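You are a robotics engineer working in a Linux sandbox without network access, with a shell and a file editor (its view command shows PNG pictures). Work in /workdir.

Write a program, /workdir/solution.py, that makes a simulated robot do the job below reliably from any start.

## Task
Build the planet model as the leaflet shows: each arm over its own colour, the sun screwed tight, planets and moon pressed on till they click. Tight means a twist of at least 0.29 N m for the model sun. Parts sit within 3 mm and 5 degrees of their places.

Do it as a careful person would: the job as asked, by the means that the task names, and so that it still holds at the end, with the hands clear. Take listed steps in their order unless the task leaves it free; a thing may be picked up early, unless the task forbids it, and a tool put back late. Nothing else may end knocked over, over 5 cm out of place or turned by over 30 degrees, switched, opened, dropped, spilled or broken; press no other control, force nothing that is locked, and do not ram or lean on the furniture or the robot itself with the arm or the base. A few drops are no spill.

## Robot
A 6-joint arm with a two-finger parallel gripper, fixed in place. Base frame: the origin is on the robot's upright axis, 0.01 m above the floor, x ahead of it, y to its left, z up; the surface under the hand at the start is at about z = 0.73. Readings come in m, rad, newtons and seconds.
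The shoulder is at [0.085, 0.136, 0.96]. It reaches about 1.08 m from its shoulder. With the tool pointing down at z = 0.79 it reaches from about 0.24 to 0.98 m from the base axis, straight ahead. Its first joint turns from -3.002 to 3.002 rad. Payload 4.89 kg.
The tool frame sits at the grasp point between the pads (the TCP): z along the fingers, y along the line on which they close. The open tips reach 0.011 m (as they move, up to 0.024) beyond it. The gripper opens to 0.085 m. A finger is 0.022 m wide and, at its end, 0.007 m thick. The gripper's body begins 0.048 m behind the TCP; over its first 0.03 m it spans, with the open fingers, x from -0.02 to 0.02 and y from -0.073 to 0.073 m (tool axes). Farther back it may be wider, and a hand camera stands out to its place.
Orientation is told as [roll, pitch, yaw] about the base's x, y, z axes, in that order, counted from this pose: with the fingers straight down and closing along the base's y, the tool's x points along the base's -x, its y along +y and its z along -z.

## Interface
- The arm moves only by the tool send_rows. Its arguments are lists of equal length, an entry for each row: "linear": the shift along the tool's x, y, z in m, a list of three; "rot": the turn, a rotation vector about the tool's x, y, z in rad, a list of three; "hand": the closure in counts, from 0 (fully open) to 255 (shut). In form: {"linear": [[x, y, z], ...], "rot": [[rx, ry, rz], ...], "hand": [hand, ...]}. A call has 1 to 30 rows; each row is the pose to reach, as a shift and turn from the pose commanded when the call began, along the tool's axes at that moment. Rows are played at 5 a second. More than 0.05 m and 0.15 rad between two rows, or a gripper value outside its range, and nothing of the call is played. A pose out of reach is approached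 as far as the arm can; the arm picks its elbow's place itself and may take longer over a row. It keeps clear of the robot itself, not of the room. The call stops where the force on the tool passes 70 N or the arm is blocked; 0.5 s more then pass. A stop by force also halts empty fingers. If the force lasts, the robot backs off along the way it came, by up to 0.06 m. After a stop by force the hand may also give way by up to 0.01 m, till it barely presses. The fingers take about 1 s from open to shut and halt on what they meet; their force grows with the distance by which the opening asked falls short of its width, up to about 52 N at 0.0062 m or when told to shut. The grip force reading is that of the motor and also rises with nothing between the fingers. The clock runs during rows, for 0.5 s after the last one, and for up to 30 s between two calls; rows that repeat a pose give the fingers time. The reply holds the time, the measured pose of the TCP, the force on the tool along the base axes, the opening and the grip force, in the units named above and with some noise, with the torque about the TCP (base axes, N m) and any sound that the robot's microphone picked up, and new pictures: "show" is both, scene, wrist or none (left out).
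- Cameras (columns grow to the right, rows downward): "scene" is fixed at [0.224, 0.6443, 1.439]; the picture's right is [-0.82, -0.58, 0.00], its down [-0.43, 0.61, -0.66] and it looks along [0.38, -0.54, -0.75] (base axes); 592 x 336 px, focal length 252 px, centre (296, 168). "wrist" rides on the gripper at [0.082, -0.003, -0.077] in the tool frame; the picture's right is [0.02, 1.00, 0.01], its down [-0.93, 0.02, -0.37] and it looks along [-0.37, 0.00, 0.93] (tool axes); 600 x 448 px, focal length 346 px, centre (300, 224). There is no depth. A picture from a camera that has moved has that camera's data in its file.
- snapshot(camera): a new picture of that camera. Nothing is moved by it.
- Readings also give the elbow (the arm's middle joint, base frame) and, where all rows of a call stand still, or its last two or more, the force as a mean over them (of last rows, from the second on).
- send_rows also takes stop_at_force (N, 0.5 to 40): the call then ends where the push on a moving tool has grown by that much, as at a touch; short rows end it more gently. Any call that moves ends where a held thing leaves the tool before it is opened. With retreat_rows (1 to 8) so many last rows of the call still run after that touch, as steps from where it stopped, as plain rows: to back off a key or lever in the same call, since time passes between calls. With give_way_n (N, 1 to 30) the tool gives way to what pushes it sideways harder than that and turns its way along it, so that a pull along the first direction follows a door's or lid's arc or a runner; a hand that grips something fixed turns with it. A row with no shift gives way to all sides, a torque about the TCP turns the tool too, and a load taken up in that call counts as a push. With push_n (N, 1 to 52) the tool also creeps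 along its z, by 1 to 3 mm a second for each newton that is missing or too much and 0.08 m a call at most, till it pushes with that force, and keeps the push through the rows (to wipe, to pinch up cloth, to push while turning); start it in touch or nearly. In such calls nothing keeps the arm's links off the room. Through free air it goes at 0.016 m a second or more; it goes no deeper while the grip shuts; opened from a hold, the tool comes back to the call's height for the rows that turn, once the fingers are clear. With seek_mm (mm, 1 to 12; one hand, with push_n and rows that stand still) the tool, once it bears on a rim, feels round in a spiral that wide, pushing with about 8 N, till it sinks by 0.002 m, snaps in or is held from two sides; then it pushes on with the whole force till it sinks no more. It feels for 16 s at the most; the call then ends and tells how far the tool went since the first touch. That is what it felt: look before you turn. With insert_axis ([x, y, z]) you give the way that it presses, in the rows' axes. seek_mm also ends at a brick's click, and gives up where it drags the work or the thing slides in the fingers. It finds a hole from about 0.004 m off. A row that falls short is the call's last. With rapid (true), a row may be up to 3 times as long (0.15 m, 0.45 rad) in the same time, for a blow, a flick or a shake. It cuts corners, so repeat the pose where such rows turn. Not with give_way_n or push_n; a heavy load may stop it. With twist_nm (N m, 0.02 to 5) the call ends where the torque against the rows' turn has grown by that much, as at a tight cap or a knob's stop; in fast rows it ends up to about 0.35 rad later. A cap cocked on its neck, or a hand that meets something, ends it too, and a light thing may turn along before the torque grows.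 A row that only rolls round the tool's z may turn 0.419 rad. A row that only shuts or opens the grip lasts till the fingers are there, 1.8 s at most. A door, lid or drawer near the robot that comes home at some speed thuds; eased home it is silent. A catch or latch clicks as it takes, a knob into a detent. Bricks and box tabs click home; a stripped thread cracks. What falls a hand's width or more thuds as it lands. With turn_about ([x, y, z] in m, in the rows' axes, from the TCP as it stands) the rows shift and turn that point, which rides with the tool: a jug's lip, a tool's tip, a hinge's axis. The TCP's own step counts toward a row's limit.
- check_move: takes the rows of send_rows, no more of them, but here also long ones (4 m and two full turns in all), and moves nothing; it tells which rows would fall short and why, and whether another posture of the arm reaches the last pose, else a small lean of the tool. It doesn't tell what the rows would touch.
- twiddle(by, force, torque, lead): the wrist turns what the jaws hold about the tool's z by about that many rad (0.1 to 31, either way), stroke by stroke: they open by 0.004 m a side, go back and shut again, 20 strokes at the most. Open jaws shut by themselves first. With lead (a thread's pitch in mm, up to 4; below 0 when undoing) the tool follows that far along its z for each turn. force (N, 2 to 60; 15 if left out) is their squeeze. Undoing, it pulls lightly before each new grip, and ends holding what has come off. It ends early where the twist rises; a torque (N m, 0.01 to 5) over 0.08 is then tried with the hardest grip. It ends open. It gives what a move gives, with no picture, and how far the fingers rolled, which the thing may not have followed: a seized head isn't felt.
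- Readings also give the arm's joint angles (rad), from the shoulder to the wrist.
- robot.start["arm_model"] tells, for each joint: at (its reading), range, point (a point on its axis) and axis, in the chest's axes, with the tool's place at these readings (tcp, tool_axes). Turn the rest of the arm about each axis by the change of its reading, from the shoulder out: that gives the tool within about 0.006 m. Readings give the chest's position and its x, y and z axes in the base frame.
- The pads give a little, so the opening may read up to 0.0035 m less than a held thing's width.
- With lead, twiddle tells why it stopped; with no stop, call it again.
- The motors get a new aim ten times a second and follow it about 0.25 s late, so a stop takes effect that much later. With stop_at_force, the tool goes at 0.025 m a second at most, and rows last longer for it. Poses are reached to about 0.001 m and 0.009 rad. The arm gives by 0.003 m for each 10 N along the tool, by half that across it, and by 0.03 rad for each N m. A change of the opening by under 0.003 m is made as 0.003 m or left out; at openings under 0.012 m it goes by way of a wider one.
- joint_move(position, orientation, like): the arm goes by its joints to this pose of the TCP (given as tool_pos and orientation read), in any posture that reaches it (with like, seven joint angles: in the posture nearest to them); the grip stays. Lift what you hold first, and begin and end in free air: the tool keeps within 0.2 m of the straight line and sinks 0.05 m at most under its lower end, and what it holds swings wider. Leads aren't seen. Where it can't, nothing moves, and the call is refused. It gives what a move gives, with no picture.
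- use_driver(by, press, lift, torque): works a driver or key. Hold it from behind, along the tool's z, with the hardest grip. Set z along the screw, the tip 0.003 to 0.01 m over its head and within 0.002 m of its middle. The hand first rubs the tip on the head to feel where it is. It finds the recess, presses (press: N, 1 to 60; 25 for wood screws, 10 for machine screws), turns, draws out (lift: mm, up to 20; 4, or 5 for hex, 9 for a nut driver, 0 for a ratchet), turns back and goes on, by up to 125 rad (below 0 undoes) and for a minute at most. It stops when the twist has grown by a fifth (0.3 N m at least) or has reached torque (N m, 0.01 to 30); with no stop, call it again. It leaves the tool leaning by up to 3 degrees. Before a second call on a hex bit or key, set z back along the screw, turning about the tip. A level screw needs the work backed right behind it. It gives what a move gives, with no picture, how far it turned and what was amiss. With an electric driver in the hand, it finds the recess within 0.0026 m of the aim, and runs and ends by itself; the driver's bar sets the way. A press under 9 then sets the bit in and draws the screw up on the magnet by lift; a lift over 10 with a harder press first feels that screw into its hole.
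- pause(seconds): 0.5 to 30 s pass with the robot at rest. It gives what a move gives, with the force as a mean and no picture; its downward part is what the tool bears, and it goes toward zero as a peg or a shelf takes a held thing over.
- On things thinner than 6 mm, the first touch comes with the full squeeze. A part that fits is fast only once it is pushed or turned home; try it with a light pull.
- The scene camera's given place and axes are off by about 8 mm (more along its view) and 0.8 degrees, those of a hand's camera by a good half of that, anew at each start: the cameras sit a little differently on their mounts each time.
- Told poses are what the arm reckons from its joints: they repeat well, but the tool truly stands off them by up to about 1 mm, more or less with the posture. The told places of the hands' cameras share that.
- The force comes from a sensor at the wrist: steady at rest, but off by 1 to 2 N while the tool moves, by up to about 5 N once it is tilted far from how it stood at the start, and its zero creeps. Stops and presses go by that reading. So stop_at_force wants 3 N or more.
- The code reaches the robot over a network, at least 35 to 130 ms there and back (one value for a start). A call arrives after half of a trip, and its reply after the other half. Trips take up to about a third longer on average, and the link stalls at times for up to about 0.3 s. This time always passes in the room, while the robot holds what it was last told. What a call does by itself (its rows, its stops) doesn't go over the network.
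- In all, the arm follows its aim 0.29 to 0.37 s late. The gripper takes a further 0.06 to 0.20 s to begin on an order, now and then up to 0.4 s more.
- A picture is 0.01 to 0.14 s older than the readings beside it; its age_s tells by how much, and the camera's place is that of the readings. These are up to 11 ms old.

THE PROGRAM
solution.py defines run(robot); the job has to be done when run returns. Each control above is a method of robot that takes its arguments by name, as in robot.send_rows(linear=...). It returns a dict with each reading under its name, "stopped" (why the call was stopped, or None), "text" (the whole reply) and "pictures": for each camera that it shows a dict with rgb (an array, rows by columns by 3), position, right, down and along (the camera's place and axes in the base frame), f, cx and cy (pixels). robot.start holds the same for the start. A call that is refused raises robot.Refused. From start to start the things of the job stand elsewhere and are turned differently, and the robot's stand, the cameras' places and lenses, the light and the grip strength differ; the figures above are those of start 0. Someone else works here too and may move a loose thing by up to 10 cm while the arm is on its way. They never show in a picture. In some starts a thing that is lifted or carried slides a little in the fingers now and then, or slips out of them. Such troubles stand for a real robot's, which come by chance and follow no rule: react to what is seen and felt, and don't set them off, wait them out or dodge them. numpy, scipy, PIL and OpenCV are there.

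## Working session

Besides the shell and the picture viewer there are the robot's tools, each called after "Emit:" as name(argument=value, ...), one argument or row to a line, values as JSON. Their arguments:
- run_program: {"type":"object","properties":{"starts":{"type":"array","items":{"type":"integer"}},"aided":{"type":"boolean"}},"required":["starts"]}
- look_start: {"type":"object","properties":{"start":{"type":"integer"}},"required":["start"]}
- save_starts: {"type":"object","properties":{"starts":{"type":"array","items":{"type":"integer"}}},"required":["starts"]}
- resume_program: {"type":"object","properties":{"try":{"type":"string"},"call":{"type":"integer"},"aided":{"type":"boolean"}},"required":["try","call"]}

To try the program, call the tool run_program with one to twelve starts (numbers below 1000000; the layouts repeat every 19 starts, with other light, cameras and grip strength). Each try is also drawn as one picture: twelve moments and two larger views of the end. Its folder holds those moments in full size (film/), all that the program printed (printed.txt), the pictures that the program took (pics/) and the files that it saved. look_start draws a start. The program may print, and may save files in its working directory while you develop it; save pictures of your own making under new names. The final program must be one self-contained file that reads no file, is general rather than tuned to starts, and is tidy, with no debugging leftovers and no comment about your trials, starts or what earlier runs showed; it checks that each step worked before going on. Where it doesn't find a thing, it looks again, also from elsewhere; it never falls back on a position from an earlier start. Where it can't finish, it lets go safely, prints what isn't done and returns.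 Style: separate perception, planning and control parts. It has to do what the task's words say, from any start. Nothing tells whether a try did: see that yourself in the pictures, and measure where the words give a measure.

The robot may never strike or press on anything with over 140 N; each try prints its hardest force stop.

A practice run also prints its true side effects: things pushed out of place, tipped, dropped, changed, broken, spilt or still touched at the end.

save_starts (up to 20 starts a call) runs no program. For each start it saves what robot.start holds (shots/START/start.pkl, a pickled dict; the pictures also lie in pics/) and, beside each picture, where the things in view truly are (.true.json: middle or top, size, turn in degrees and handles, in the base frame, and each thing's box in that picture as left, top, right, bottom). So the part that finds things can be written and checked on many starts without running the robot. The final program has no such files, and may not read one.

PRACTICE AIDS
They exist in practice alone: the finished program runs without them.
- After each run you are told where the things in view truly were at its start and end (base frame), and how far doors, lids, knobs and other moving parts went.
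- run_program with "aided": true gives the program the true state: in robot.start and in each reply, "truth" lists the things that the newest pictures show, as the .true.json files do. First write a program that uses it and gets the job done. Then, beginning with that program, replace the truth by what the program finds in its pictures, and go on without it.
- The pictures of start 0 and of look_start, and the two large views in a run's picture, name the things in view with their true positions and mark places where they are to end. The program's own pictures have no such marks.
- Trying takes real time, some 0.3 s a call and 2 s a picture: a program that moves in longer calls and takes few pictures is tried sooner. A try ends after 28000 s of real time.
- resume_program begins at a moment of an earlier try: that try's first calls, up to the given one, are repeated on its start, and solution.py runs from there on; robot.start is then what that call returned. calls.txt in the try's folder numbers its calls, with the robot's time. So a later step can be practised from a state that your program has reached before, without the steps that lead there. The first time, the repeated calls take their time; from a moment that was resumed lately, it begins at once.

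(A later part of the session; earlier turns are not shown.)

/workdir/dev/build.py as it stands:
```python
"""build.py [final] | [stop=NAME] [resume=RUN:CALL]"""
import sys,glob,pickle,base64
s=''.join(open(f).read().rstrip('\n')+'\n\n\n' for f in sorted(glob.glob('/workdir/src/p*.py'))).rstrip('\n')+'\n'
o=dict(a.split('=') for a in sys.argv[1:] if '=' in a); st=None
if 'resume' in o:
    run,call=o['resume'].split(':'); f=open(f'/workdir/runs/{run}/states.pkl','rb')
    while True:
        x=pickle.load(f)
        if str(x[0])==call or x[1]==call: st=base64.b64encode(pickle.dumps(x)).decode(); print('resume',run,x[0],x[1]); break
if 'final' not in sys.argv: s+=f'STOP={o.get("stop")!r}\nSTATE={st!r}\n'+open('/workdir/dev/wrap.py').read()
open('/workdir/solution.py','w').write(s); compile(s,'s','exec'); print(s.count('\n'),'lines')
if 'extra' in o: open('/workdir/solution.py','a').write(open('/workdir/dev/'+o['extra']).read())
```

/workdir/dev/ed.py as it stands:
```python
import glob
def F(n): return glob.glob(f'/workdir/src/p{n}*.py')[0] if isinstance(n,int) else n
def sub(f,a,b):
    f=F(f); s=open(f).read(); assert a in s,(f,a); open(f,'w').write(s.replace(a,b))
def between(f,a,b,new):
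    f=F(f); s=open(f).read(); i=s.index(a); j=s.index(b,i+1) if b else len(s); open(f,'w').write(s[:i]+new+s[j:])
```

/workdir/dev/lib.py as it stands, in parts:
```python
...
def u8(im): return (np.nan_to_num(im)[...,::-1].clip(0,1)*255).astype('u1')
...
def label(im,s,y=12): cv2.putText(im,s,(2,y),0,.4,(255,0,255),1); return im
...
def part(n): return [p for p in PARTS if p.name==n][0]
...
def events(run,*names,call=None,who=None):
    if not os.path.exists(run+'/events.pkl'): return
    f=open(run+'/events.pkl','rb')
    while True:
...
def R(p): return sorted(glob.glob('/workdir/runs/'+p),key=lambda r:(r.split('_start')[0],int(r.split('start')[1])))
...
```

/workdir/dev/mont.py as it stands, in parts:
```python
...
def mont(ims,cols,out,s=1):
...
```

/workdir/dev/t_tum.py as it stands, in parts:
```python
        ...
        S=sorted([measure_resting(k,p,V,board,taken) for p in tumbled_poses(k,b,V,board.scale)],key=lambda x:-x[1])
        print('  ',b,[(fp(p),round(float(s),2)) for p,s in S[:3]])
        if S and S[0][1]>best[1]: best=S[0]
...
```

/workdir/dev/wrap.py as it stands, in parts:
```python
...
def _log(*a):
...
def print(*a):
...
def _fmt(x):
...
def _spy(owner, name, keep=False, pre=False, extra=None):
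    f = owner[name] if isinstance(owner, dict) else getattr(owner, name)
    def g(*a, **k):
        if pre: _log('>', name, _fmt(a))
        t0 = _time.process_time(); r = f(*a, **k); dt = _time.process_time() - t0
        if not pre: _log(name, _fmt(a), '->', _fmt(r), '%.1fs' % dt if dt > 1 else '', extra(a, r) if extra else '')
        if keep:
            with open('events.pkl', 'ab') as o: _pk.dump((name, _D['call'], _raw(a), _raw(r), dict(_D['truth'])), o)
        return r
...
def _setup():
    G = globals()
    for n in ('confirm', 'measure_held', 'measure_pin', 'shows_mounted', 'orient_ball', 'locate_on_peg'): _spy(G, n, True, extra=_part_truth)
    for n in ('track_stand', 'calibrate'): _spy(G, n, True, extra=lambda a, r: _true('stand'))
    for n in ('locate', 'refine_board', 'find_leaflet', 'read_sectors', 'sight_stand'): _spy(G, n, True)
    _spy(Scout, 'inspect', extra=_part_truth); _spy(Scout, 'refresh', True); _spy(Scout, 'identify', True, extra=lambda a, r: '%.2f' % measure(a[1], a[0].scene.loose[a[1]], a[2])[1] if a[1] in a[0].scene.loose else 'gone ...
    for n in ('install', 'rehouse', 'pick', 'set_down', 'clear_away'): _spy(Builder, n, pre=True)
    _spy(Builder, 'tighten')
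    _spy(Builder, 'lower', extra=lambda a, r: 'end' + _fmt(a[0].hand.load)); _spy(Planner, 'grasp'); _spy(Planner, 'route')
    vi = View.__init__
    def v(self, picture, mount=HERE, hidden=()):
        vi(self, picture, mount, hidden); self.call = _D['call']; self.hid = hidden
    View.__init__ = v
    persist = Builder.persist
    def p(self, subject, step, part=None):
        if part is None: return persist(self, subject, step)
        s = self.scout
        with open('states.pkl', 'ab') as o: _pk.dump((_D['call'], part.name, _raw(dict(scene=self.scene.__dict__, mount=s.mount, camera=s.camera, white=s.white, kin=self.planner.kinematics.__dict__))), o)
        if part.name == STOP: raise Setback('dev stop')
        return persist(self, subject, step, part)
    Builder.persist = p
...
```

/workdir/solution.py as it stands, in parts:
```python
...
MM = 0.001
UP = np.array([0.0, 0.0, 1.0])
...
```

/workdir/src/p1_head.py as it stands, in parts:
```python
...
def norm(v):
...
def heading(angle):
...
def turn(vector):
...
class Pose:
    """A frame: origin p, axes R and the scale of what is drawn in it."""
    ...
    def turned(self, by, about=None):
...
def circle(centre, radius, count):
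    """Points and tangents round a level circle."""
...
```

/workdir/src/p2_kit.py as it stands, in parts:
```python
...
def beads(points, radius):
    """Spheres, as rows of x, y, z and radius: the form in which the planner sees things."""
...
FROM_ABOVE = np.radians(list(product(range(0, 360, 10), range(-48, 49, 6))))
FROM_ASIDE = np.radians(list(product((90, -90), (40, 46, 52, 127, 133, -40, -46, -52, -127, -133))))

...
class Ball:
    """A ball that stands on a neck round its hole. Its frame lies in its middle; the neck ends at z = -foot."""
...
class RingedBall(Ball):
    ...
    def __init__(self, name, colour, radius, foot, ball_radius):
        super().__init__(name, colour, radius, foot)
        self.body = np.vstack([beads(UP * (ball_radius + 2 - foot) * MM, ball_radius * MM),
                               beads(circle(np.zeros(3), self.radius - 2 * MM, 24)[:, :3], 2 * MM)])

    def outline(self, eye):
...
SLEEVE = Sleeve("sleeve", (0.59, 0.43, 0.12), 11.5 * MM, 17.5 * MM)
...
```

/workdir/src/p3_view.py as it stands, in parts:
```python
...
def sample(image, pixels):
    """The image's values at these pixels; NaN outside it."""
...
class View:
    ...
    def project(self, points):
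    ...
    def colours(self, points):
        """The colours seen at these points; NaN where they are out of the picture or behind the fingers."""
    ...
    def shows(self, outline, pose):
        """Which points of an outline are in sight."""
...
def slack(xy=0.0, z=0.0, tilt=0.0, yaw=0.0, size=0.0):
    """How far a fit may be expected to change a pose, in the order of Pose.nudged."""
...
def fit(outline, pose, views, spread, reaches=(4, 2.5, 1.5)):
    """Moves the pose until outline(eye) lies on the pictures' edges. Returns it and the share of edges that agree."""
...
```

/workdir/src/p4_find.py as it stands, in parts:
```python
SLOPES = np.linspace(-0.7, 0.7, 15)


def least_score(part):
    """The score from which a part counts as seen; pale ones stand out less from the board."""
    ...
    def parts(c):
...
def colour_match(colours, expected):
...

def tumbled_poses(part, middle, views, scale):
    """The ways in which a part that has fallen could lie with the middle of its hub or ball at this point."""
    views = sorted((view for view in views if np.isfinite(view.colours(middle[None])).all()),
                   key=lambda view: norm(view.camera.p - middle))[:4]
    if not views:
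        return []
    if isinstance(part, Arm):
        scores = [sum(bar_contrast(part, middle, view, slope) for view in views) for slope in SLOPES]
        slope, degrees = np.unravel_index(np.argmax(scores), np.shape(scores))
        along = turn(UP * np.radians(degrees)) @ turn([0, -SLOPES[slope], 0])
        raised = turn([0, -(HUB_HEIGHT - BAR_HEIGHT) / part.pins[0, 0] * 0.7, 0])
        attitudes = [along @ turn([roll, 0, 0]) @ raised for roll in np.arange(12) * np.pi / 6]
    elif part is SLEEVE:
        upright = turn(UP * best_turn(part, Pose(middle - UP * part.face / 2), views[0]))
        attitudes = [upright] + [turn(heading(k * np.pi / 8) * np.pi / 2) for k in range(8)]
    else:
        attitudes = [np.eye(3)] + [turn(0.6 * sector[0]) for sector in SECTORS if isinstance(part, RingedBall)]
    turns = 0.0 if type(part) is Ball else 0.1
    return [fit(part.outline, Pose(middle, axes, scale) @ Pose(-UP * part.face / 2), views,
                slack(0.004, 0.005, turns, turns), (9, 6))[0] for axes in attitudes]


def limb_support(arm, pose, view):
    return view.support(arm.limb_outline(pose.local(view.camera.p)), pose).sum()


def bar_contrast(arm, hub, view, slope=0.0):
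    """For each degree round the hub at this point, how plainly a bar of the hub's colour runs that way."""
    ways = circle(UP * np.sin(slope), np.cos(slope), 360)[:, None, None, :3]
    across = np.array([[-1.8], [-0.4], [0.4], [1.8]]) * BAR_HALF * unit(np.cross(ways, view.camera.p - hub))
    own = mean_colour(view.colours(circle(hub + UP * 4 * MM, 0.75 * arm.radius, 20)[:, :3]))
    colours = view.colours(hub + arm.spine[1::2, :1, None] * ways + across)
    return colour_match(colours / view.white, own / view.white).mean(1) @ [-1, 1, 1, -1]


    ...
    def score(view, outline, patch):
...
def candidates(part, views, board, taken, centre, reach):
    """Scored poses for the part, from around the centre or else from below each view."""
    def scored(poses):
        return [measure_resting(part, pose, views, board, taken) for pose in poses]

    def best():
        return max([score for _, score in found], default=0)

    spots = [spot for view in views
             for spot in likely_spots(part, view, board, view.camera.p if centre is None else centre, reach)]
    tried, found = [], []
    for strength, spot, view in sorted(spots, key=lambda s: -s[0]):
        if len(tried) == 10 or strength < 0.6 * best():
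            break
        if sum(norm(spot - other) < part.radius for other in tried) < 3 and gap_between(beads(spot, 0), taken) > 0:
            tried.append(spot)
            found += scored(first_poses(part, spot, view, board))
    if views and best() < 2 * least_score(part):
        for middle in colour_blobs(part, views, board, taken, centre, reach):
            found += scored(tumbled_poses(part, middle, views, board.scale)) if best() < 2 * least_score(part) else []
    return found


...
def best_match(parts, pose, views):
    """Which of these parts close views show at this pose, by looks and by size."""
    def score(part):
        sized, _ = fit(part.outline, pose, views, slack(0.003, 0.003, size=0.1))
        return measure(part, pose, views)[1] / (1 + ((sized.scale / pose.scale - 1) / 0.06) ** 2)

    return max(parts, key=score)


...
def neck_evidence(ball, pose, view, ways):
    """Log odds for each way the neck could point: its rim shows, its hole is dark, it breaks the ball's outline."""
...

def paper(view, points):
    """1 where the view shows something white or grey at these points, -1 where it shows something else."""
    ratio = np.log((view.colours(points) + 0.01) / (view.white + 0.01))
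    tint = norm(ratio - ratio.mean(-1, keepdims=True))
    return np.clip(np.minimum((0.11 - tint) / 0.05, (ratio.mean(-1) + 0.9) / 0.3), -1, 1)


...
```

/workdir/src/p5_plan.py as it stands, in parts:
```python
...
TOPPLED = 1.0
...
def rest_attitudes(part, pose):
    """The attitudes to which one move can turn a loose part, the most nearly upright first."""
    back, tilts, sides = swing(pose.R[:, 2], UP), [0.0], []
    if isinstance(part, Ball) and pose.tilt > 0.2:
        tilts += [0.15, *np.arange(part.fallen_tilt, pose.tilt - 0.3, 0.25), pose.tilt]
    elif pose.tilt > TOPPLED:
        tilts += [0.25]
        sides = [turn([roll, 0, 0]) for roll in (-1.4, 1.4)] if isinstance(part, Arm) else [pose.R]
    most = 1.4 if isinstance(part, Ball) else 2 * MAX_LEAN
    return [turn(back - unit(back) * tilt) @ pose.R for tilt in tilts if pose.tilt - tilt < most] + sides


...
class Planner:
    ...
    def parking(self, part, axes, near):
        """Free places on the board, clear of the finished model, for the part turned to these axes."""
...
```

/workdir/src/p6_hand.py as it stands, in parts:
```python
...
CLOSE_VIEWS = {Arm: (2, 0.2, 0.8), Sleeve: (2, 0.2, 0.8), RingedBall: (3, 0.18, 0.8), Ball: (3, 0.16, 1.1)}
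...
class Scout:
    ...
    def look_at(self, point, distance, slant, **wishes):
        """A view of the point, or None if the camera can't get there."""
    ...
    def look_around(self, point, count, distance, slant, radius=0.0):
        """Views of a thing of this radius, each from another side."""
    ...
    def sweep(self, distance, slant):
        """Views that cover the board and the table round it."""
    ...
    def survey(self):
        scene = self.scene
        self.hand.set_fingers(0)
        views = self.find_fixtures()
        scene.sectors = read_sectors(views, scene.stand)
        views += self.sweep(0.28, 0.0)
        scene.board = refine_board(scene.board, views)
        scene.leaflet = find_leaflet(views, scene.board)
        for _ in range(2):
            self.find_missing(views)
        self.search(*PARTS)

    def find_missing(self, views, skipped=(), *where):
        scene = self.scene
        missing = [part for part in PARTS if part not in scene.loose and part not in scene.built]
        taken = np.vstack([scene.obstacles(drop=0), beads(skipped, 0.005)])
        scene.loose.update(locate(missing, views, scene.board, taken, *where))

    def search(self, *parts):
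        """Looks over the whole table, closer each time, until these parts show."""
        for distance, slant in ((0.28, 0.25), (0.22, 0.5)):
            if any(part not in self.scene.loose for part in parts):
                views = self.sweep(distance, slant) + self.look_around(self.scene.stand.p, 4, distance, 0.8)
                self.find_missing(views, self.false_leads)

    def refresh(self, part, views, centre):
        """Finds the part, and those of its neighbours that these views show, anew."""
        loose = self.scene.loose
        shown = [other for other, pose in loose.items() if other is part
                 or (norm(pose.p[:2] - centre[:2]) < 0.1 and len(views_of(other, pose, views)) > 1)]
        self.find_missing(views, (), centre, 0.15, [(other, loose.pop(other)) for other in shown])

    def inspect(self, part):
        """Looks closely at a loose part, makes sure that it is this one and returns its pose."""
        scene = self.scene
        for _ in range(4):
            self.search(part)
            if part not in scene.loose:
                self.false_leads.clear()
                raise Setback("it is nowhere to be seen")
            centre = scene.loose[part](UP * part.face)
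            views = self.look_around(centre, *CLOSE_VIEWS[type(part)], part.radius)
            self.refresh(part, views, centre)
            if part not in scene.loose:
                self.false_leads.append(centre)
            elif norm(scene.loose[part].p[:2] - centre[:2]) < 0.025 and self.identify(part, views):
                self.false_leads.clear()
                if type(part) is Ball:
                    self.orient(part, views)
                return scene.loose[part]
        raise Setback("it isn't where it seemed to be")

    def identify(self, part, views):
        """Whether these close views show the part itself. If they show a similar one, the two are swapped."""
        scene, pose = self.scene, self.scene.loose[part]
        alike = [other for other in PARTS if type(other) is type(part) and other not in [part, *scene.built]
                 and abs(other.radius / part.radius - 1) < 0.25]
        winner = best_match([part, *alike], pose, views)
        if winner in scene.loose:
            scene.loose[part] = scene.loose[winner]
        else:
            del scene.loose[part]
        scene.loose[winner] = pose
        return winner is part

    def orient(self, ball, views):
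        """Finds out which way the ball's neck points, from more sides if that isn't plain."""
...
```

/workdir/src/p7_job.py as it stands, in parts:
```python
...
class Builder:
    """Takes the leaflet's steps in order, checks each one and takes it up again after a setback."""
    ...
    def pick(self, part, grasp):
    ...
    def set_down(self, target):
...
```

View /workdir/tmp/m.png

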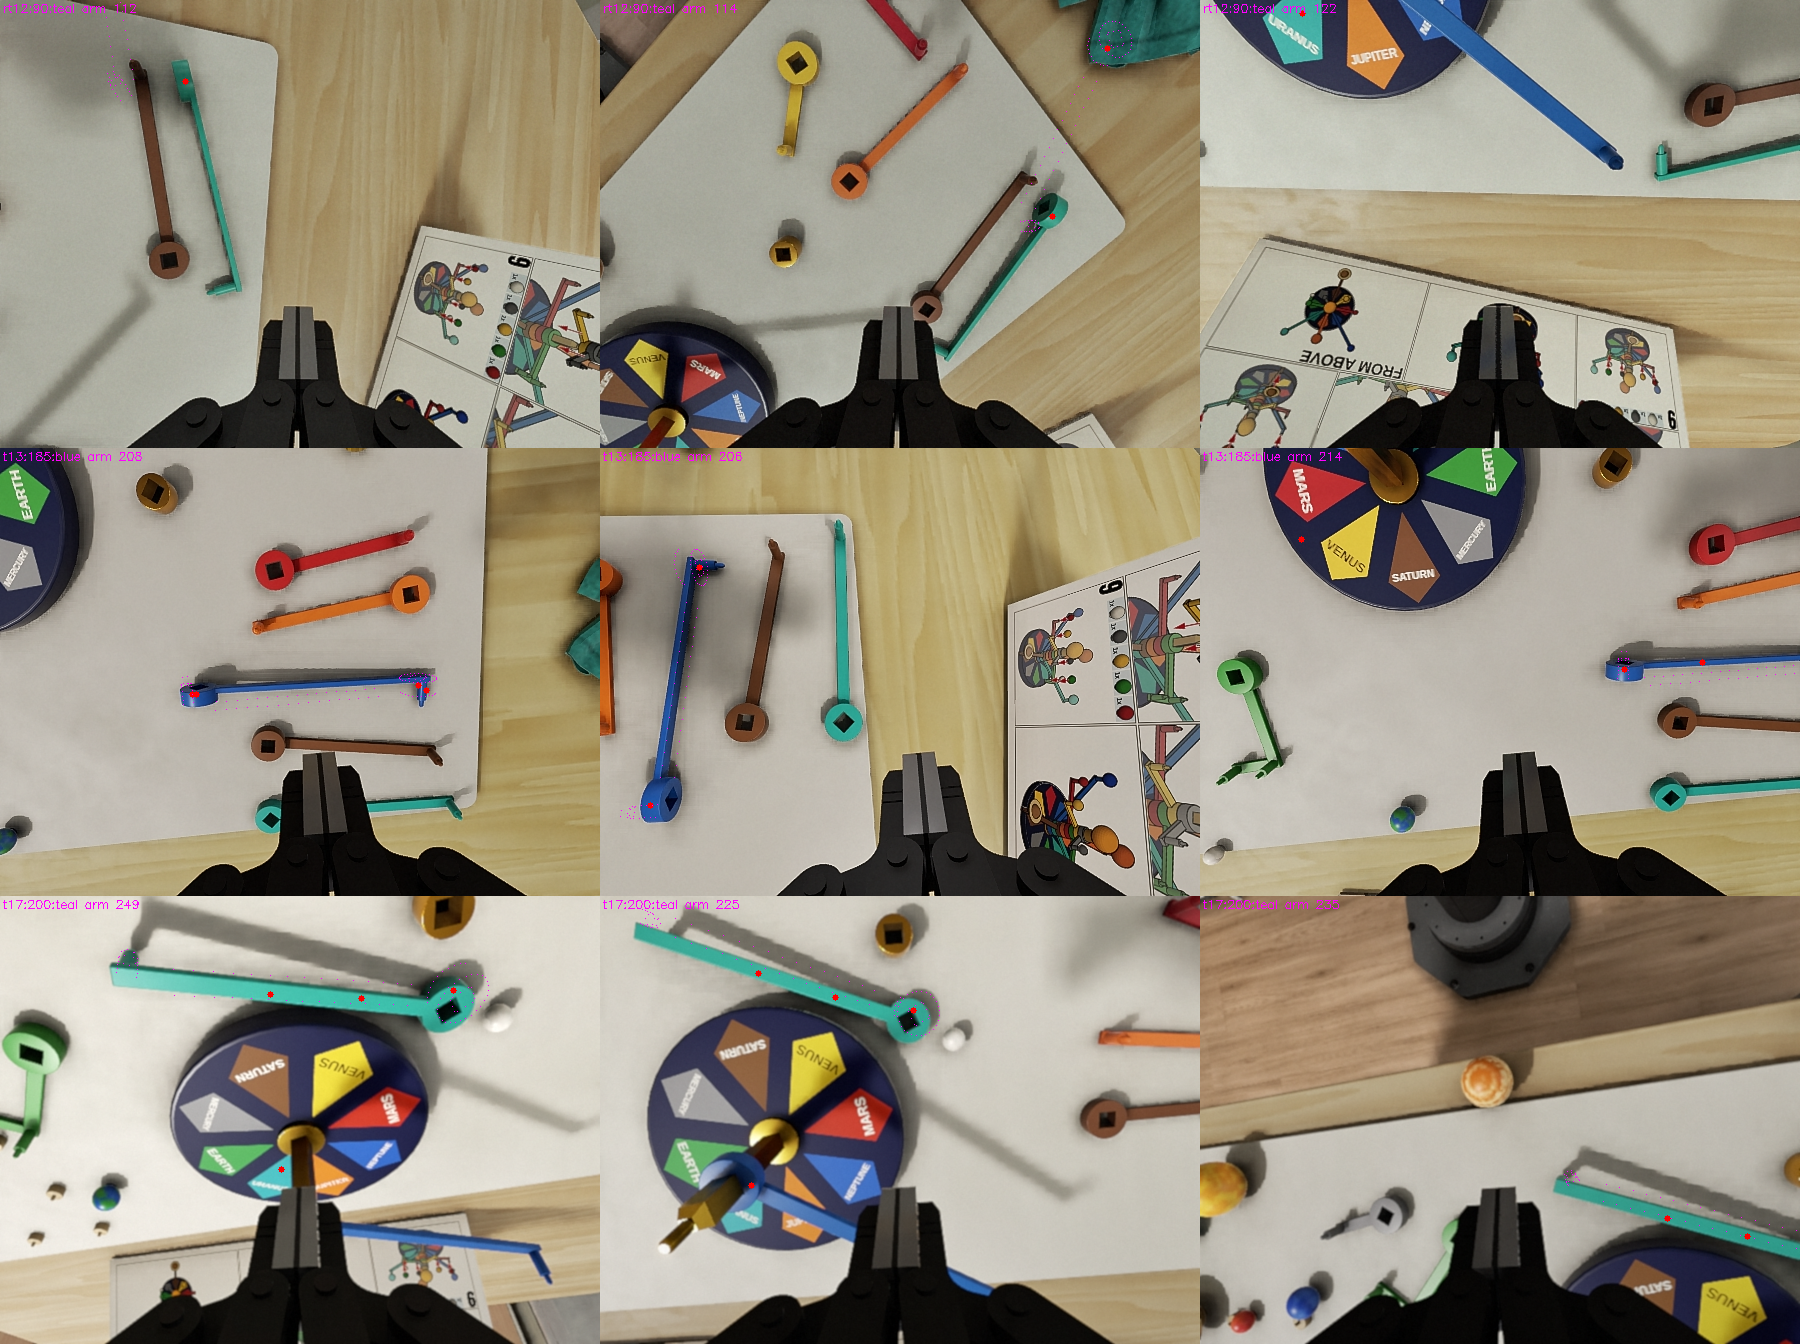

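```bash
cd /workdir/dev && cat > e10.py <<'EOF'
from ed import *
between(4,'def tumbled_poses','def limb_support','''def tumbled_poses(part, middle, views, scale):
    """Poses near this point, in any attitude, in which the part's body covers its colour in the nearest views."""
    def cover(places, axes, blur):
        points = places[:, None] + np.swapaxes(axes @ body.T, 1, 2)
        maps = [cv2.GaussianBlur(match, (0, 0), blur * view.f / norm(view.camera.p - middle))
                for view, match in zip(views, matches)]
        seen = [np.nan_to_num(sample(image, view.project(points))) for view, image in zip(views, maps)]
        return np.sqrt(np.clip(seen, 0, 1)).mean(0) ** 2 @ part.body[:, 3]

    views = sorted((view for view in views if np.isfinite(view.colours(middle[None])).all()),
                   key=lambda view: norm(view.camera.p - middle))[:4]
    if type(part) is Ball or not views:
        return [fit(part.outline, Pose(middle, scale=scale), views, slack(0.004, 0.005), (9, 6))[0]] if views else []
    matches = [(colour_match(view.image / view.white, part.colour) ** 2).astype("f4") for view in views]
    body = scale * (part.body[:, :3] - UP * part.face / 2)
    levers = np.sqrt((norm(body)[:, None] ** 2 - body ** 2).mean(0))
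    random = np.random.default_rng(0)
    places, axes = np.tile(middle, (6000, 1)), Rotation.from_quat(random.normal(size=(6000, 4))).as_matrix()
    kept = np.argsort(-cover(places, axes, 0.006))[:60]
    for blur in np.geomspace(0.005, 0.001, 14):
        steps = random.normal(size=(len(kept), 40, 6)) * np.linspace(0, 0.6 * blur, 40)[:, None]
        turns = Rotation.from_rotvec(steps[..., 3:].reshape(-1, 3) / levers).as_matrix()
        places, axes = (places[kept, None] + steps[..., :3]).reshape(-1, 3), axes[kept].repeat(40, 0) @ turns
        scores = cover(places, axes, blur).reshape(-1, 40)
        kept = (40 * np.arange(len(scores)) + scores.argmax(1))[np.argsort(-scores.max(1))[:int(0.86 * len(scores))]]
    return [Pose(places[k], axes[k] @ turn([flip, 0, 0]), scale) @ Pose(-UP * part.face / 2)
            for k in kept for flip in (0, np.pi)]


''')
sub(4,'SLOPES = np.linspace(-0.7, 0.7, 15)\n\n\n','')
sub(4,'def bar_contrast(arm, hub, view, slope=0.0):','def bar_contrast(arm, hub, view):')
sub(4,'circle(UP * np.sin(slope), np.cos(slope), 360)','circle(np.zeros(3), 1, 360)')
EOF
python e10.py; time python t_tum.py "025_start12:90:teal arm" "025_start13:185:blue arm" "025_start17:200:teal arm"
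```

```text
025_start12:90:teal arm 153 22 ([0.869, 0.527, 0.765], -77.0, 90, [0.745, 0.785]) [0.7382 0.2392 0.7549]
   [0.7822 0.2073 0.7769] [('<781.2 210.7 767.9 y-77.4 t84.1>', 0.0), ('<782.8 208.7 768.7 y-81.5 t82.3>', 0.0), ('<783.3 208.8 768.8 y-89.1 t81.3>', 0.0)]
   [0.8612 0.6002 0.7769] [('<854.5 599.4 776.9 y-33.5 t88.5>', 0.0), ('<854.5 599.7 776.7 y-53.3 t88.5>', 0.0), ('<854.5 599.8 776.3 y-30.8 t88.5>', 0.0)]
   [0.8002 0.7199 0.7596] [('<801.5 721.3 760.3 y78.6 t44.0>', 0.0), ('<795.2 721.7 765.9 y76.2 t59.0>', 0.0), ('<806.2 729.9 768.9 y81.4 t134.3>', 0.0)]
   [0.7489 0.7292 0.7509] [('<759.2 727.4 769.4 y44.7 t95.4>', 0.0), ('<752.8 718.8 766.8 y44.7 t95.2>', 0.0), ('<744.4 725.8 765.9 y51.2 t86.5>', 0.0)]
   [0.6946 0.7791 0.8201] [('<697.0 777.9 810.2 y35.9 t49.7>', 0.0), ('<697.0 777.9 810.3 y36.0 t49.9>', 0.0), ('<708.0 775.2 820.1 y35.9 t115.7>', 0.0)]
   [0.6924 0.8312 0.8373] [('<701.3 833.9 815.0 y60.9 t57.0>', 0.0), ('<705.6 828.7 819.2 y60.6 t47.9>', 0.0), ('<702.7 833.4 820.5 y58.4 t78.9>', 0.0)]
025_start13:185:blue arm 244 22 ([0.849, 0.361, 0.757], 80.0, 90, [0.738, 0.776]) [0.7804 0.0957 0.7477]
   [0.6258 0.1127 0.7696] [('<621.6 116.7 767.2 y38.8 t116.8>', 0.0), ('<623.3 114.8 768.4 y42.3 t119.3>', 0.0), ('<615.5 109.1 762.5 y43.0 t60.2>', 0.0)]
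   [0.8235 0.2764 0.7696] [('<820.8 279.9 761.2 y79.7 t89.5>', 0.39), ('<820.8 279.9 761.2 y79.7 t89.4>', 0.39), ('<820.8 279.9 761.2 y79.7 t89.4>', 0.39)]
   [0.8603 0.4519 0.7523] [('<861.8 443.3 757.7 y-101.2 t106.4>', 0.04), ('<862.1 444.7 757.8 y-99.9 t106.5>', 0.04), ('<862.0 444.7 757.9 y-99.9 t106.7>', 0.04)]
   [0.8089 0.3012 0.8301] [('<804.3 303.4 825.7 y3.5 t74.2>', 0.0), ('<803.6 302.2 827.5 y13.6 t72.2>', 0.0), ('<802.2 299.5 830.0 y14.7 t71.8>', 0.0)]
   [0.685  0.0714 0.7696] [('<681.5 65.1 760.2 y115.7 t58.0>', 0.0), ('<682.0 65.4 758.8 y116.1 t57.3>', 0.0), ('<682.1 65.6 760.5 y115.9 t57.5>', 0.0)]
   [0.8349 0.4316 0.8301] [('<831.0 439.0 827.5 y10.6 t76.1>', 0.0), ('<832.2 431.2 811.4 y17.3 t75.4>', 0.0), ('<832.7 433.7 811.2 y14.6 t75.5>', 0.0)]
025_start17:200:teal arm 257 22 ([0.671, 0.233, 0.76], -115.0, 175, [0.737, 0.783]) [0.7493 0.1988 0.753 ]
   [0.8059 0.1783 0.7749] [('<818.3 175.0 772.5 y-77.0 t93.7>', 0.0), ('<817.5 174.9 773.8 y-75.3 t93.6>', 0.0), ('<818.1 174.9 772.8 y-77.3 t93.3>', 0.0)]
   [0.8008 0.6978 0.7576] [('<797.1 692.0 756.0 y65.0 t51.5>', 0.0), ('<797.2 692.3 758.7 y63.5 t55.0>', 0.0), ('<796.9 692.6 755.5 y64.2 t52.1>', 0.0)]
   [0.6637 0.2152 0.7749] [('<655.6 212.2 769.3 y64.1 t78.2>', 0.04), ('<664.2 208.6 773.3 y68.7 t92.0>', 0.03), ('<652.4 212.1 770.4 y67.8 t90.1>', 0.03)]
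   [0.7552 0.7062 0.749 ] [('<749.1 693.7 753.7 y75.5 t54.1>', 0.0), ('<748.1 692.2 756.1 y72.9 t54.9>', 0.0), ('<750.4 695.9 749.8 y74.7 t54.0>', 0.0)]
   [0.6981 0.3113 0.7576] [('<704.5 306.2 766.1 y-114.9 t174.7>', 0.44), ('<704.5 306.2 766.2 y-114.9 t174.7>', 0.43), ('<703.8 304.8 754.3 y-115.2 t7.4>', 0.13)]
   [0.6836 0.2602 0.7663] [('<681.9 272.5 767.0 y-112.0 t90.5>', 0.04), ('<681.8 272.8 766.8 y-112.6 t90.4>', 0.04), ('<690.4 263.5 766.4 y-116.8 t89.7>', 0.04)]
real	0m10.779s
user	0m11.317s
sys	0m0.385s
```

```bash
cd /workdir/dev && cat > /tmp/d.py <<'EOF'
import sys; sys.path.insert(0,'/workdir/dev')
from lib import *
run=R('025_start12')[0]; k=part('teal arm')
n,c,a,r,T=next(events(run,'locate',call=153)); parts,V,board,taken,*area=a
m=np.array([0.8612,0.6002,0.7769])
vs=sorted([v for v in V if np.isfinite(v.colours(m[None])).all()],key=lambda v:norm(v.camera.p-m))[:4]
ims=[]
for v in vs: ims.append(label(cv2.resize(u8(v.image),None,fx=.6,fy=.6),str(v.call)))
for v in vs: ims.append(cv2.resize(u8(np.dstack([colour_match(v.image/v.white,k.colour)**2]*3)),None,fx=.6,fy=.6)); print(v.white,v.colours(m[None])/v.white)
mont(ims,4,'/workdir/tmp/m.png')
EOF
python /tmp/d.py
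```

```text
[0.7258 0.7335 0.6826] [[0.5625 0.9651 0.9283]]
[0.6799 0.6826 0.6344] [[0.2084 0.5744 0.5115]]
[0.6635 0.6668 0.6198] [[0.3629 0.9228 0.8528]]
[0.7266 0.7313 0.6798] [[0.4716 0.9191 0.8702]]
```

View /workdir/tmp/m.png

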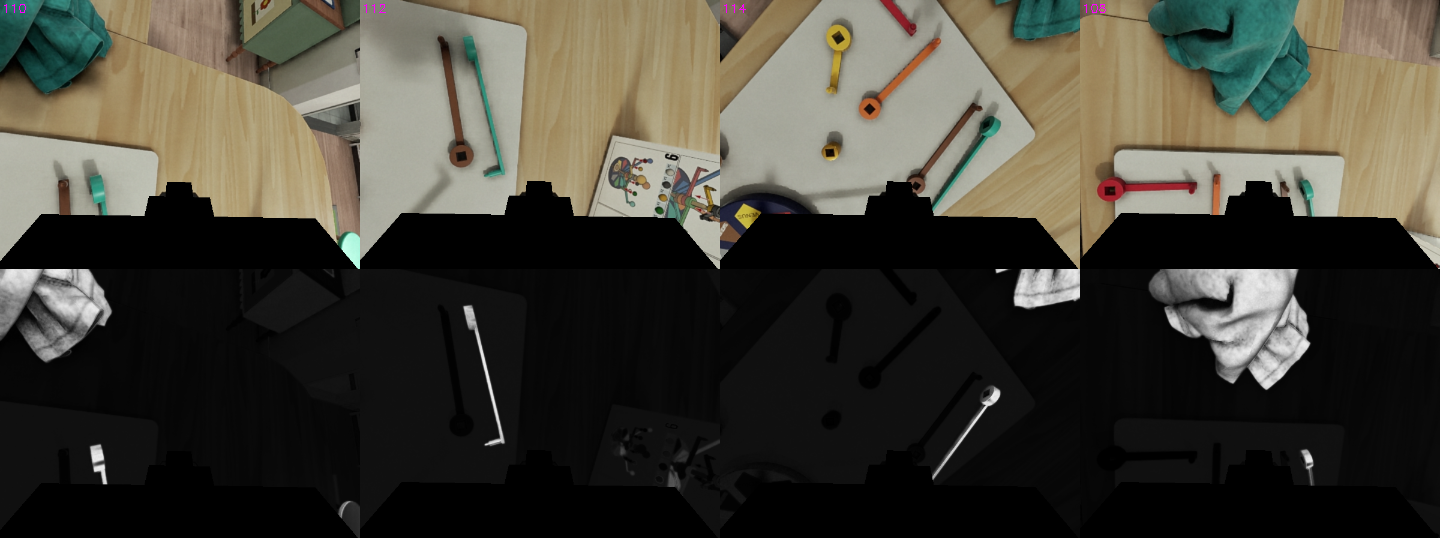

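```bash
cd /workdir/dev && cat > e11.py <<'EOF'
from ed import *
between(4,'def tumbled_poses','def limb_support','''def tumbled_poses(part, middle, views, scale):
    """Poses near this point, in any attitude, in which the part's body covers its colour in all the views."""
    def cover(places, axes, blur):
        points = places[:, None] + np.swapaxes(axes @ body.T, 1, 2)
        seen = np.array([sample(cv2.GaussianBlur(match, (0, 0), blur * view.f / norm(view.camera.p - middle))
                                + 0 * view.image[..., 0], view.project(points)) for view, match in zip(views, matches)])
        agreed = np.exp((np.nansum(np.log(seen + 0.02), 0) - 1) / (np.isfinite(seen).sum(0) + 0.3))
        return agreed @ part.body[:, 3] * (abs(axes[:, 2, 0]) < 0.7)

    matches = [(colour_match(view.image / view.white, part.colour) ** 2).astype("f4") for view in views]
    body = scale * (part.body[:, :3] - UP * part.face / 2)
    levers = np.sqrt((norm(body)[:, None] ** 2 - body ** 2).mean(0))
    random = np.random.default_rng(0)
    places, axes = np.tile(middle, (6000, 1)), Rotation.from_quat(random.normal(size=(6000, 4))).as_matrix()
    kept = np.argsort(-cover(places, axes, 0.006))[:60]
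    for blur in np.geomspace(0.005, 0.001, 14):
        steps = random.normal(size=(len(kept), 40, 6)) * np.linspace(0, 0.6 * blur, 40)[:, None]
        turns = Rotation.from_rotvec(steps[..., 3:].reshape(-1, 3) / levers).as_matrix()
        places, axes = (places[kept, None] + steps[..., :3]).reshape(-1, 3), axes[kept].repeat(40, 0) @ turns
        scores = cover(places, axes, blur).reshape(-1, 40)
        kept = (40 * np.arange(len(scores)) + scores.argmax(1))[np.argsort(-scores.max(1))[:int(0.86 * len(scores))]]
    return [Pose(places[k], axes[k] @ turn([flip, 0, 0]), scale) @ Pose(-UP * part.face / 2)
            for k in kept for flip in (0, np.pi)]


def poses_at_blob(part, middle, views, scale):
    """The ways in which a part that has fallen could lie with its hub or ball about at this point."""
    views = sorted((view for view in views if np.isfinite(view.colours(middle[None])).all()),
                   key=lambda view: norm(view.camera.p - middle))[:5]
    if not views:
        return []
    if type(part) is Ball:
        return [fit(part.outline, Pose(middle, scale=scale), views, slack(0.004, 0.005), (9, 6))[0]]
    return tumbled_poses(part, middle, views, scale)


''')
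sub(4,'scored(tumbled_poses(part, middle','scored(poses_at_blob(part, middle')
sub('t_tum.py','tumbled_poses','poses_at_blob')
sub('t_tum.py',"        print('  ',b,","        if S and S[0][1]>.07: print('  ',b,")
EOF
python e11.py; time python t_tum.py "025_start12:90:teal arm" "025_start13:185:blue arm" "025_start17:200:teal arm"; grep -h "PRINT\|DROP" ../runs/02[45]*/log.txt | cut -c1-100 | awk '{$1="";$2=""; print}' | sort | uniq -c | sort -rn | head -30
```

```text
025_start12:90:teal arm 153 22 ([0.869, 0.527, 0.765], -77.0, 90, [0.745, 0.785]) [0.7382 0.2392 0.7549]
   [0.8612 0.6002 0.7769] [('<865.1 604.6 768.5 y-77.1 t90.4>', 0.37), ('<865.1 604.6 768.5 y-77.1 t90.5>', 0.37), ('<865.1 604.6 769.0 y-77.1 t91.4>', 0.22)]
025_start13:185:blue arm 244 22 ([0.849, 0.361, 0.757], 80.0, 90, [0.738, 0.776]) [0.7804 0.0957 0.7477]
   [0.8235 0.2764 0.7696] [('<820.8 279.9 761.2 y79.7 t89.4>', 0.39), ('<820.8 279.9 761.2 y79.7 t89.4>', 0.39), ('<820.8 279.9 761.2 y79.7 t89.5>', 0.39)]
025_start17:200:teal arm 257 22 ([0.671, 0.233, 0.76], -115.0, 175, [0.737, 0.783]) [0.7493 0.1988 0.753 ]
   [0.6981 0.3113 0.7576] [('<704.5 306.2 766.2 y-114.9 t174.7>', 0.43), ('<704.5 306.3 766.2 y-114.9 t174.7>', 0.43), ('<704.5 306.2 766.2 y-114.9 t174.7>', 0.43)]
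      8   PRINT Not fitted: blue arm, teal arm, brown arm, orange arm, red arm, green arm, yellow
      6   PRINT sun: its hole doesn't find the pin
      6   PRINT brown arm: it doesn't go down the post
      5   PRINT yellow arm: it is nowhere to be seen
      5   PRINT teal arm: the arm stopped on its way
      5   PRINT teal arm: it slipped out of the fingers
      5   PRINT teal arm: it is nowhere to be seen
      5   PRINT sleeve: it is nowhere to be seen
      5   PRINT orange arm: it is nowhere to be seen
      5   PRINT brown arm: it is nowhere to be seen
      5   DROP teal arm
      4   PRINT green arm: it is nowhere to be seen
      3   PRINT moon there is no clear way to its place
      3   PRINT blue arm: it slipped out of the fingers
      3   DROP orange arm
      3   DROP green arm
      3   DROP blue arm
      2   PRINT orange arm: it slipped out of the fingers
      2   PRINT Venus there is no clear way to its place
      2   PRINT Stopped: the arm stopped on its way
      2   PRINT Not fitted: teal arm, brown arm, orange arm, red arm, green arm, yellow arm, grey
      2   PRINT Mercury there is no clear way to its place
      2   DROP brown arm
      1   PRINT yellow arm: it slipped out of the fingers
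      1   PRINT teal arm: it has been moved
      1   PRINT teal arm: it doesn't show in its place
      1   PRINT sleeve: it doesn't show in its place
      1   PRINT red arm: it slipped out of the fingers
      1   PRINT orange arm: it doesn't go down the post
      1   PRINT moon: it slipped out of the fingers
real	0m11.862s
user	0m12.406s
sys	0m0.424s
```

```bash
cd /workdir/dev && cat > e12.py <<'EOF'
from ed import *
sub(2,'''        self.body = np.vstack([beads(UP * (ball_radius + 2 - foot) * MM, ball_radius * MM),
                               beads(circle(np.zeros(3), self.radius - 2 * MM, 24)[:, :3], 2 * MM)])
''','''        self.globe = Ball(name, colour, ball_radius, ball_radius + 2)
        self.handles = [self.handles[0]._replace(angles=FROM_ANYWHERE)]
        self.body = np.vstack([beads(UP * (self.globe.foot - self.foot), self.globe.radius),
                               beads(circle(np.zeros(3), self.radius - 2 * MM, 24)[:, :3], 2 * MM)])
''')
sub(2,'FROM_ASIDE = ','FROM_ANYWHERE = np.radians(list(product(range(0, 360, 10), range(-180, 180, 6))))\nFROM_ASIDE = ')
sub(5,'most = 1.4 if isinstance(part, Ball) else','most = 1.4 if type(part) is Ball else')
sub(4,'def paper(view','''def orient_ring(planet, pose, views):
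    """Turns a ringed planet's pose over if its neck shows above the ring."""
    upright, inverted = sorted((pose, pose.turned(np.pi * pose.R[:, 0])), key=lambda other: other.tilt)
    globe = inverted @ Pose(planet.body[0, :3])
    odds = sum(neck_evidence(planet.globe, globe, view, -inverted.R.T[2:]) for view in views)
    return inverted if odds[0] > 0 else upright


def paper(view''')
sub(6,'''                    self.orient(part, views)
''','''                    self.orient(part, views)
                elif type(part) is RingedBall:
                    scene.loose[part] = orient_ring(part, scene.loose[part], views)
''')
sub(6,'''            views = self.look_around(centre, *CLOSE_VIEWS[type(part)], part.radius)
''','''            views = self.look_around(centre, *CLOSE_VIEWS[type(part)], part.radius)
            if isinstance(part, Arm):
                views += self.look_at_pins(part, views)
''')
sub(6,'''    def identify(self''','''    def look_at_pins(self, arm, views):
        """As many further views as it takes to see a loose arm's pins; twice if it has toppled."""
        pose, more = self.scene.loose[arm], []
        showing = [view for view in views if view.shows(arm.risers, pose).all()]
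        for _ in range(1 + (pose.tilt > TOPPLED) - len(showing)):
            more += filter(None, [self.look_at(pose(0.8 * arm.pins[0]), 0.2, 0.6, seen=showing + more)])
        return more

    def identify(self''')
sub(6,'''        for distance, slant in ((0.28, 0.25), (0.22, 0.5)):
            if any(part not in self.scene.loose for part in parts):
                views = self.sweep(distance, slant) + self.look_around(self.scene.stand.p, 4, distance, 0.8)
                self.find_missing(views, self.false_leads)
''','''        scene = self.scene
        for distance, slant in ((0.28, 0.25), (0.22, 0.5)):
            if any(part not in scene.loose for part in parts):
                views = self.sweep(distance, slant) + self.look_around(scene.stand.p, 4, distance, 0.8)
                known, scene.loose = scene.loose, {}
                self.find_missing(views, self.false_leads, guesses=known.items())
                scene.loose = {**known, **scene.loose}
''')
sub(6,'def find_missing(self, views, skipped=(), *where):','def find_missing(self, views, skipped=(), **hints):')
sub(6,'taken, *where))','taken, **hints))')
sub(6,'self.find_missing(views, (), centre, 0.15, [(other, loose.pop(other)) for other in shown])','self.find_missing(views, centre=centre, reach=0.15, guesses=[(other, loose.pop(other)) for other in shown])')
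sub(4,'''    """Which of these parts close views show at this pose, by looks and by size."""''','''    """Which of these parts close views show at this pose, by looks and by size; the first if it is a near thing."""''')
sub(4,'return max(parts, key=score)','return max(parts, key=lambda part: score(part) * (1.15 if part is parts[0] else 1))')
sub(4,'''    return [Pose(places[k], axes[k] @ turn([flip, 0, 0]), scale) @ Pose(-UP * part.face / 2)
            for k in kept for flip in (0, np.pi)]
''','''    poses = [Pose(places[k], axes[k] @ turn([flip, 0, 0]), scale) @ Pose(-UP * part.face / 2)
             for k in kept for flip in (0, np.pi)]
    return [pose for pose in poses if isinstance(part, Arm) or pose.tilt <= np.pi / 2]
''')
sub(4,'''    return tumbled_poses(part, middle, views, scale)
''','''    poses = tumbled_poses(part, middle, views, scale)
    turns = np.radians([0, 22, 45, 67] if part is SLEEVE else [0])
    return [pose.turned(angle * pose.R[:, 2]) for pose in poses for angle in turns]
''')
sub('wrap.py',"""    def g(*a, **k):
""","""    def g(*a, **k):
        if name == 'locate': a, k = (*a, k.get('centre'), k.get('reach', .3), list(k.get('guesses', ()))), {}
""")
sub('wrap.py',"'orient_ball', ","'orient_ball', 'orient_ring', ")
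EOF
python e12.py; cat > x_flip.py <<'EOF'

LIMIT = 2600
_install = Builder.install
_X = dict(rng=None, done=set())
def _flip(self, part, axes):
    pose = self.scout.inspect(part)
    for a in axes:
        target = self.planner.parking(part, a, pose.p)
        grasp = target.goals and self.planner.grasp(part, target, self.hand.spin)
        if grasp:
            self.pick(part, grasp); self.set_down(target); _log('DROP flipped', part.name, _fmt(self.scene.loose[part])); return
    _log('DROP cannot flip', part.name)
def _inst(self, part):
    rng = _X['rng'] = _X['rng'] or np.random.default_rng(int(self.scene.stand.p[0] * 1e6))
    first = part not in _X['done']; _X['done'].add(part)
    if first and rng.random() < (0.7 if part.name in ('Saturn', 'sleeve', 'sun') else 0.3):
        s = rng.choice([-1, 1])
        if isinstance(part, Sleeve):
            _flip(self, part, [turn([s * 1.57, 0, 0]), turn([-s * 1.57, 0, 0])])
            if isinstance(part, Arm) and rng.random() < .5: _flip(self, part, [turn([r, 0, 0]) for r in (3.0, -3.0)])
        elif part.name == 'Saturn': _flip(self, part, [turn(heading(k * .8) * 1.85) for k in range(8)])
        else:
            for _ in range(rng.integers(1, 3)): _flip(self, part, [turn(heading(k * .8) * 1.3) @ self.scene.loose[part].R for k in range(8)])
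        if isinstance(part, Sleeve) or part.name == 'Saturn': del self.scene.loose[part]
    _install(self, part)
Builder.install = _inst
EOF
cat t_surv.py; cd ..; python dev/build.py extra=x_flip.py
```

```text
from lib import *
seen=set()
for run in R(sys.argv[1])[::-1]:
    s=run.split('start')[1]
    if s in seen: continue
    seen.add(s)
    n,c,(b0,V),b1,T=next(events(run,'refine_board')); t0=time.time(); b=refine_board(b0,V); t1=time.time()
    n,c,a,r,T=next(events(run,'calibrate')); sc=Scene(); sc.stand=r[0]; sc.board=b; sc.leaflet=find_leaflet(V,b)
    n,c,a,r,T=next(events(run,'locate')); t2=time.time()
    r=locate(PARTS,V,b,sc.fixtures()); t3=time.time()
    TP=true_poses([t for c,t in T.values()],b.scale); out=[]
    for k in PARTS:
        P=TP.get(k)
        out.append('%2.0f%s '%(100*measure(k,r[k],V)[1] if k in r else 0,'?' if P is None else ' ' if k in r and norm(r[k].p-P.p)<.009 and (not isinstance(k,Arm) or abs(wrap(r[k].yaw-P.yaw))<.1) else '!'))
    print('%2s'%s,''.join(out),'%.0f %.0f'%(norm(b.p-b1.p)*1000,np.degrees(wrap(b.yaw-b1.yaw))),sc.leaflet is not None,'%.1f %.1f'%(t1-t0,t3-t2),flush=True)
2004 lines
```

```bash
cd /workdir/dev && time python t_surv.py '025_start1[1237]'
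```

```text
17 38  40  64  61  59  53  65  42  56  71  64  66  72  75  58  50  70  74  61   0 0 True 0.9 24.3
13 67  66  51  56  59  52  57  44  67  72  52  76  75  82  42  58  74  72  66   0 -0 True 0.9 25.3
12 69  55  52  54  63  55  57  45  69  79? 66  77  73  76  49? 51  68  69  74   0 -0 True 0.8 23.1
11 37  54  44  51  59  53  56  43  60  80  58  61  69  71  39  51  56  71  69   0 0 True 0.9 27.2
real	2m0.630s
user	2m0.916s
sys	0m1.762s
```

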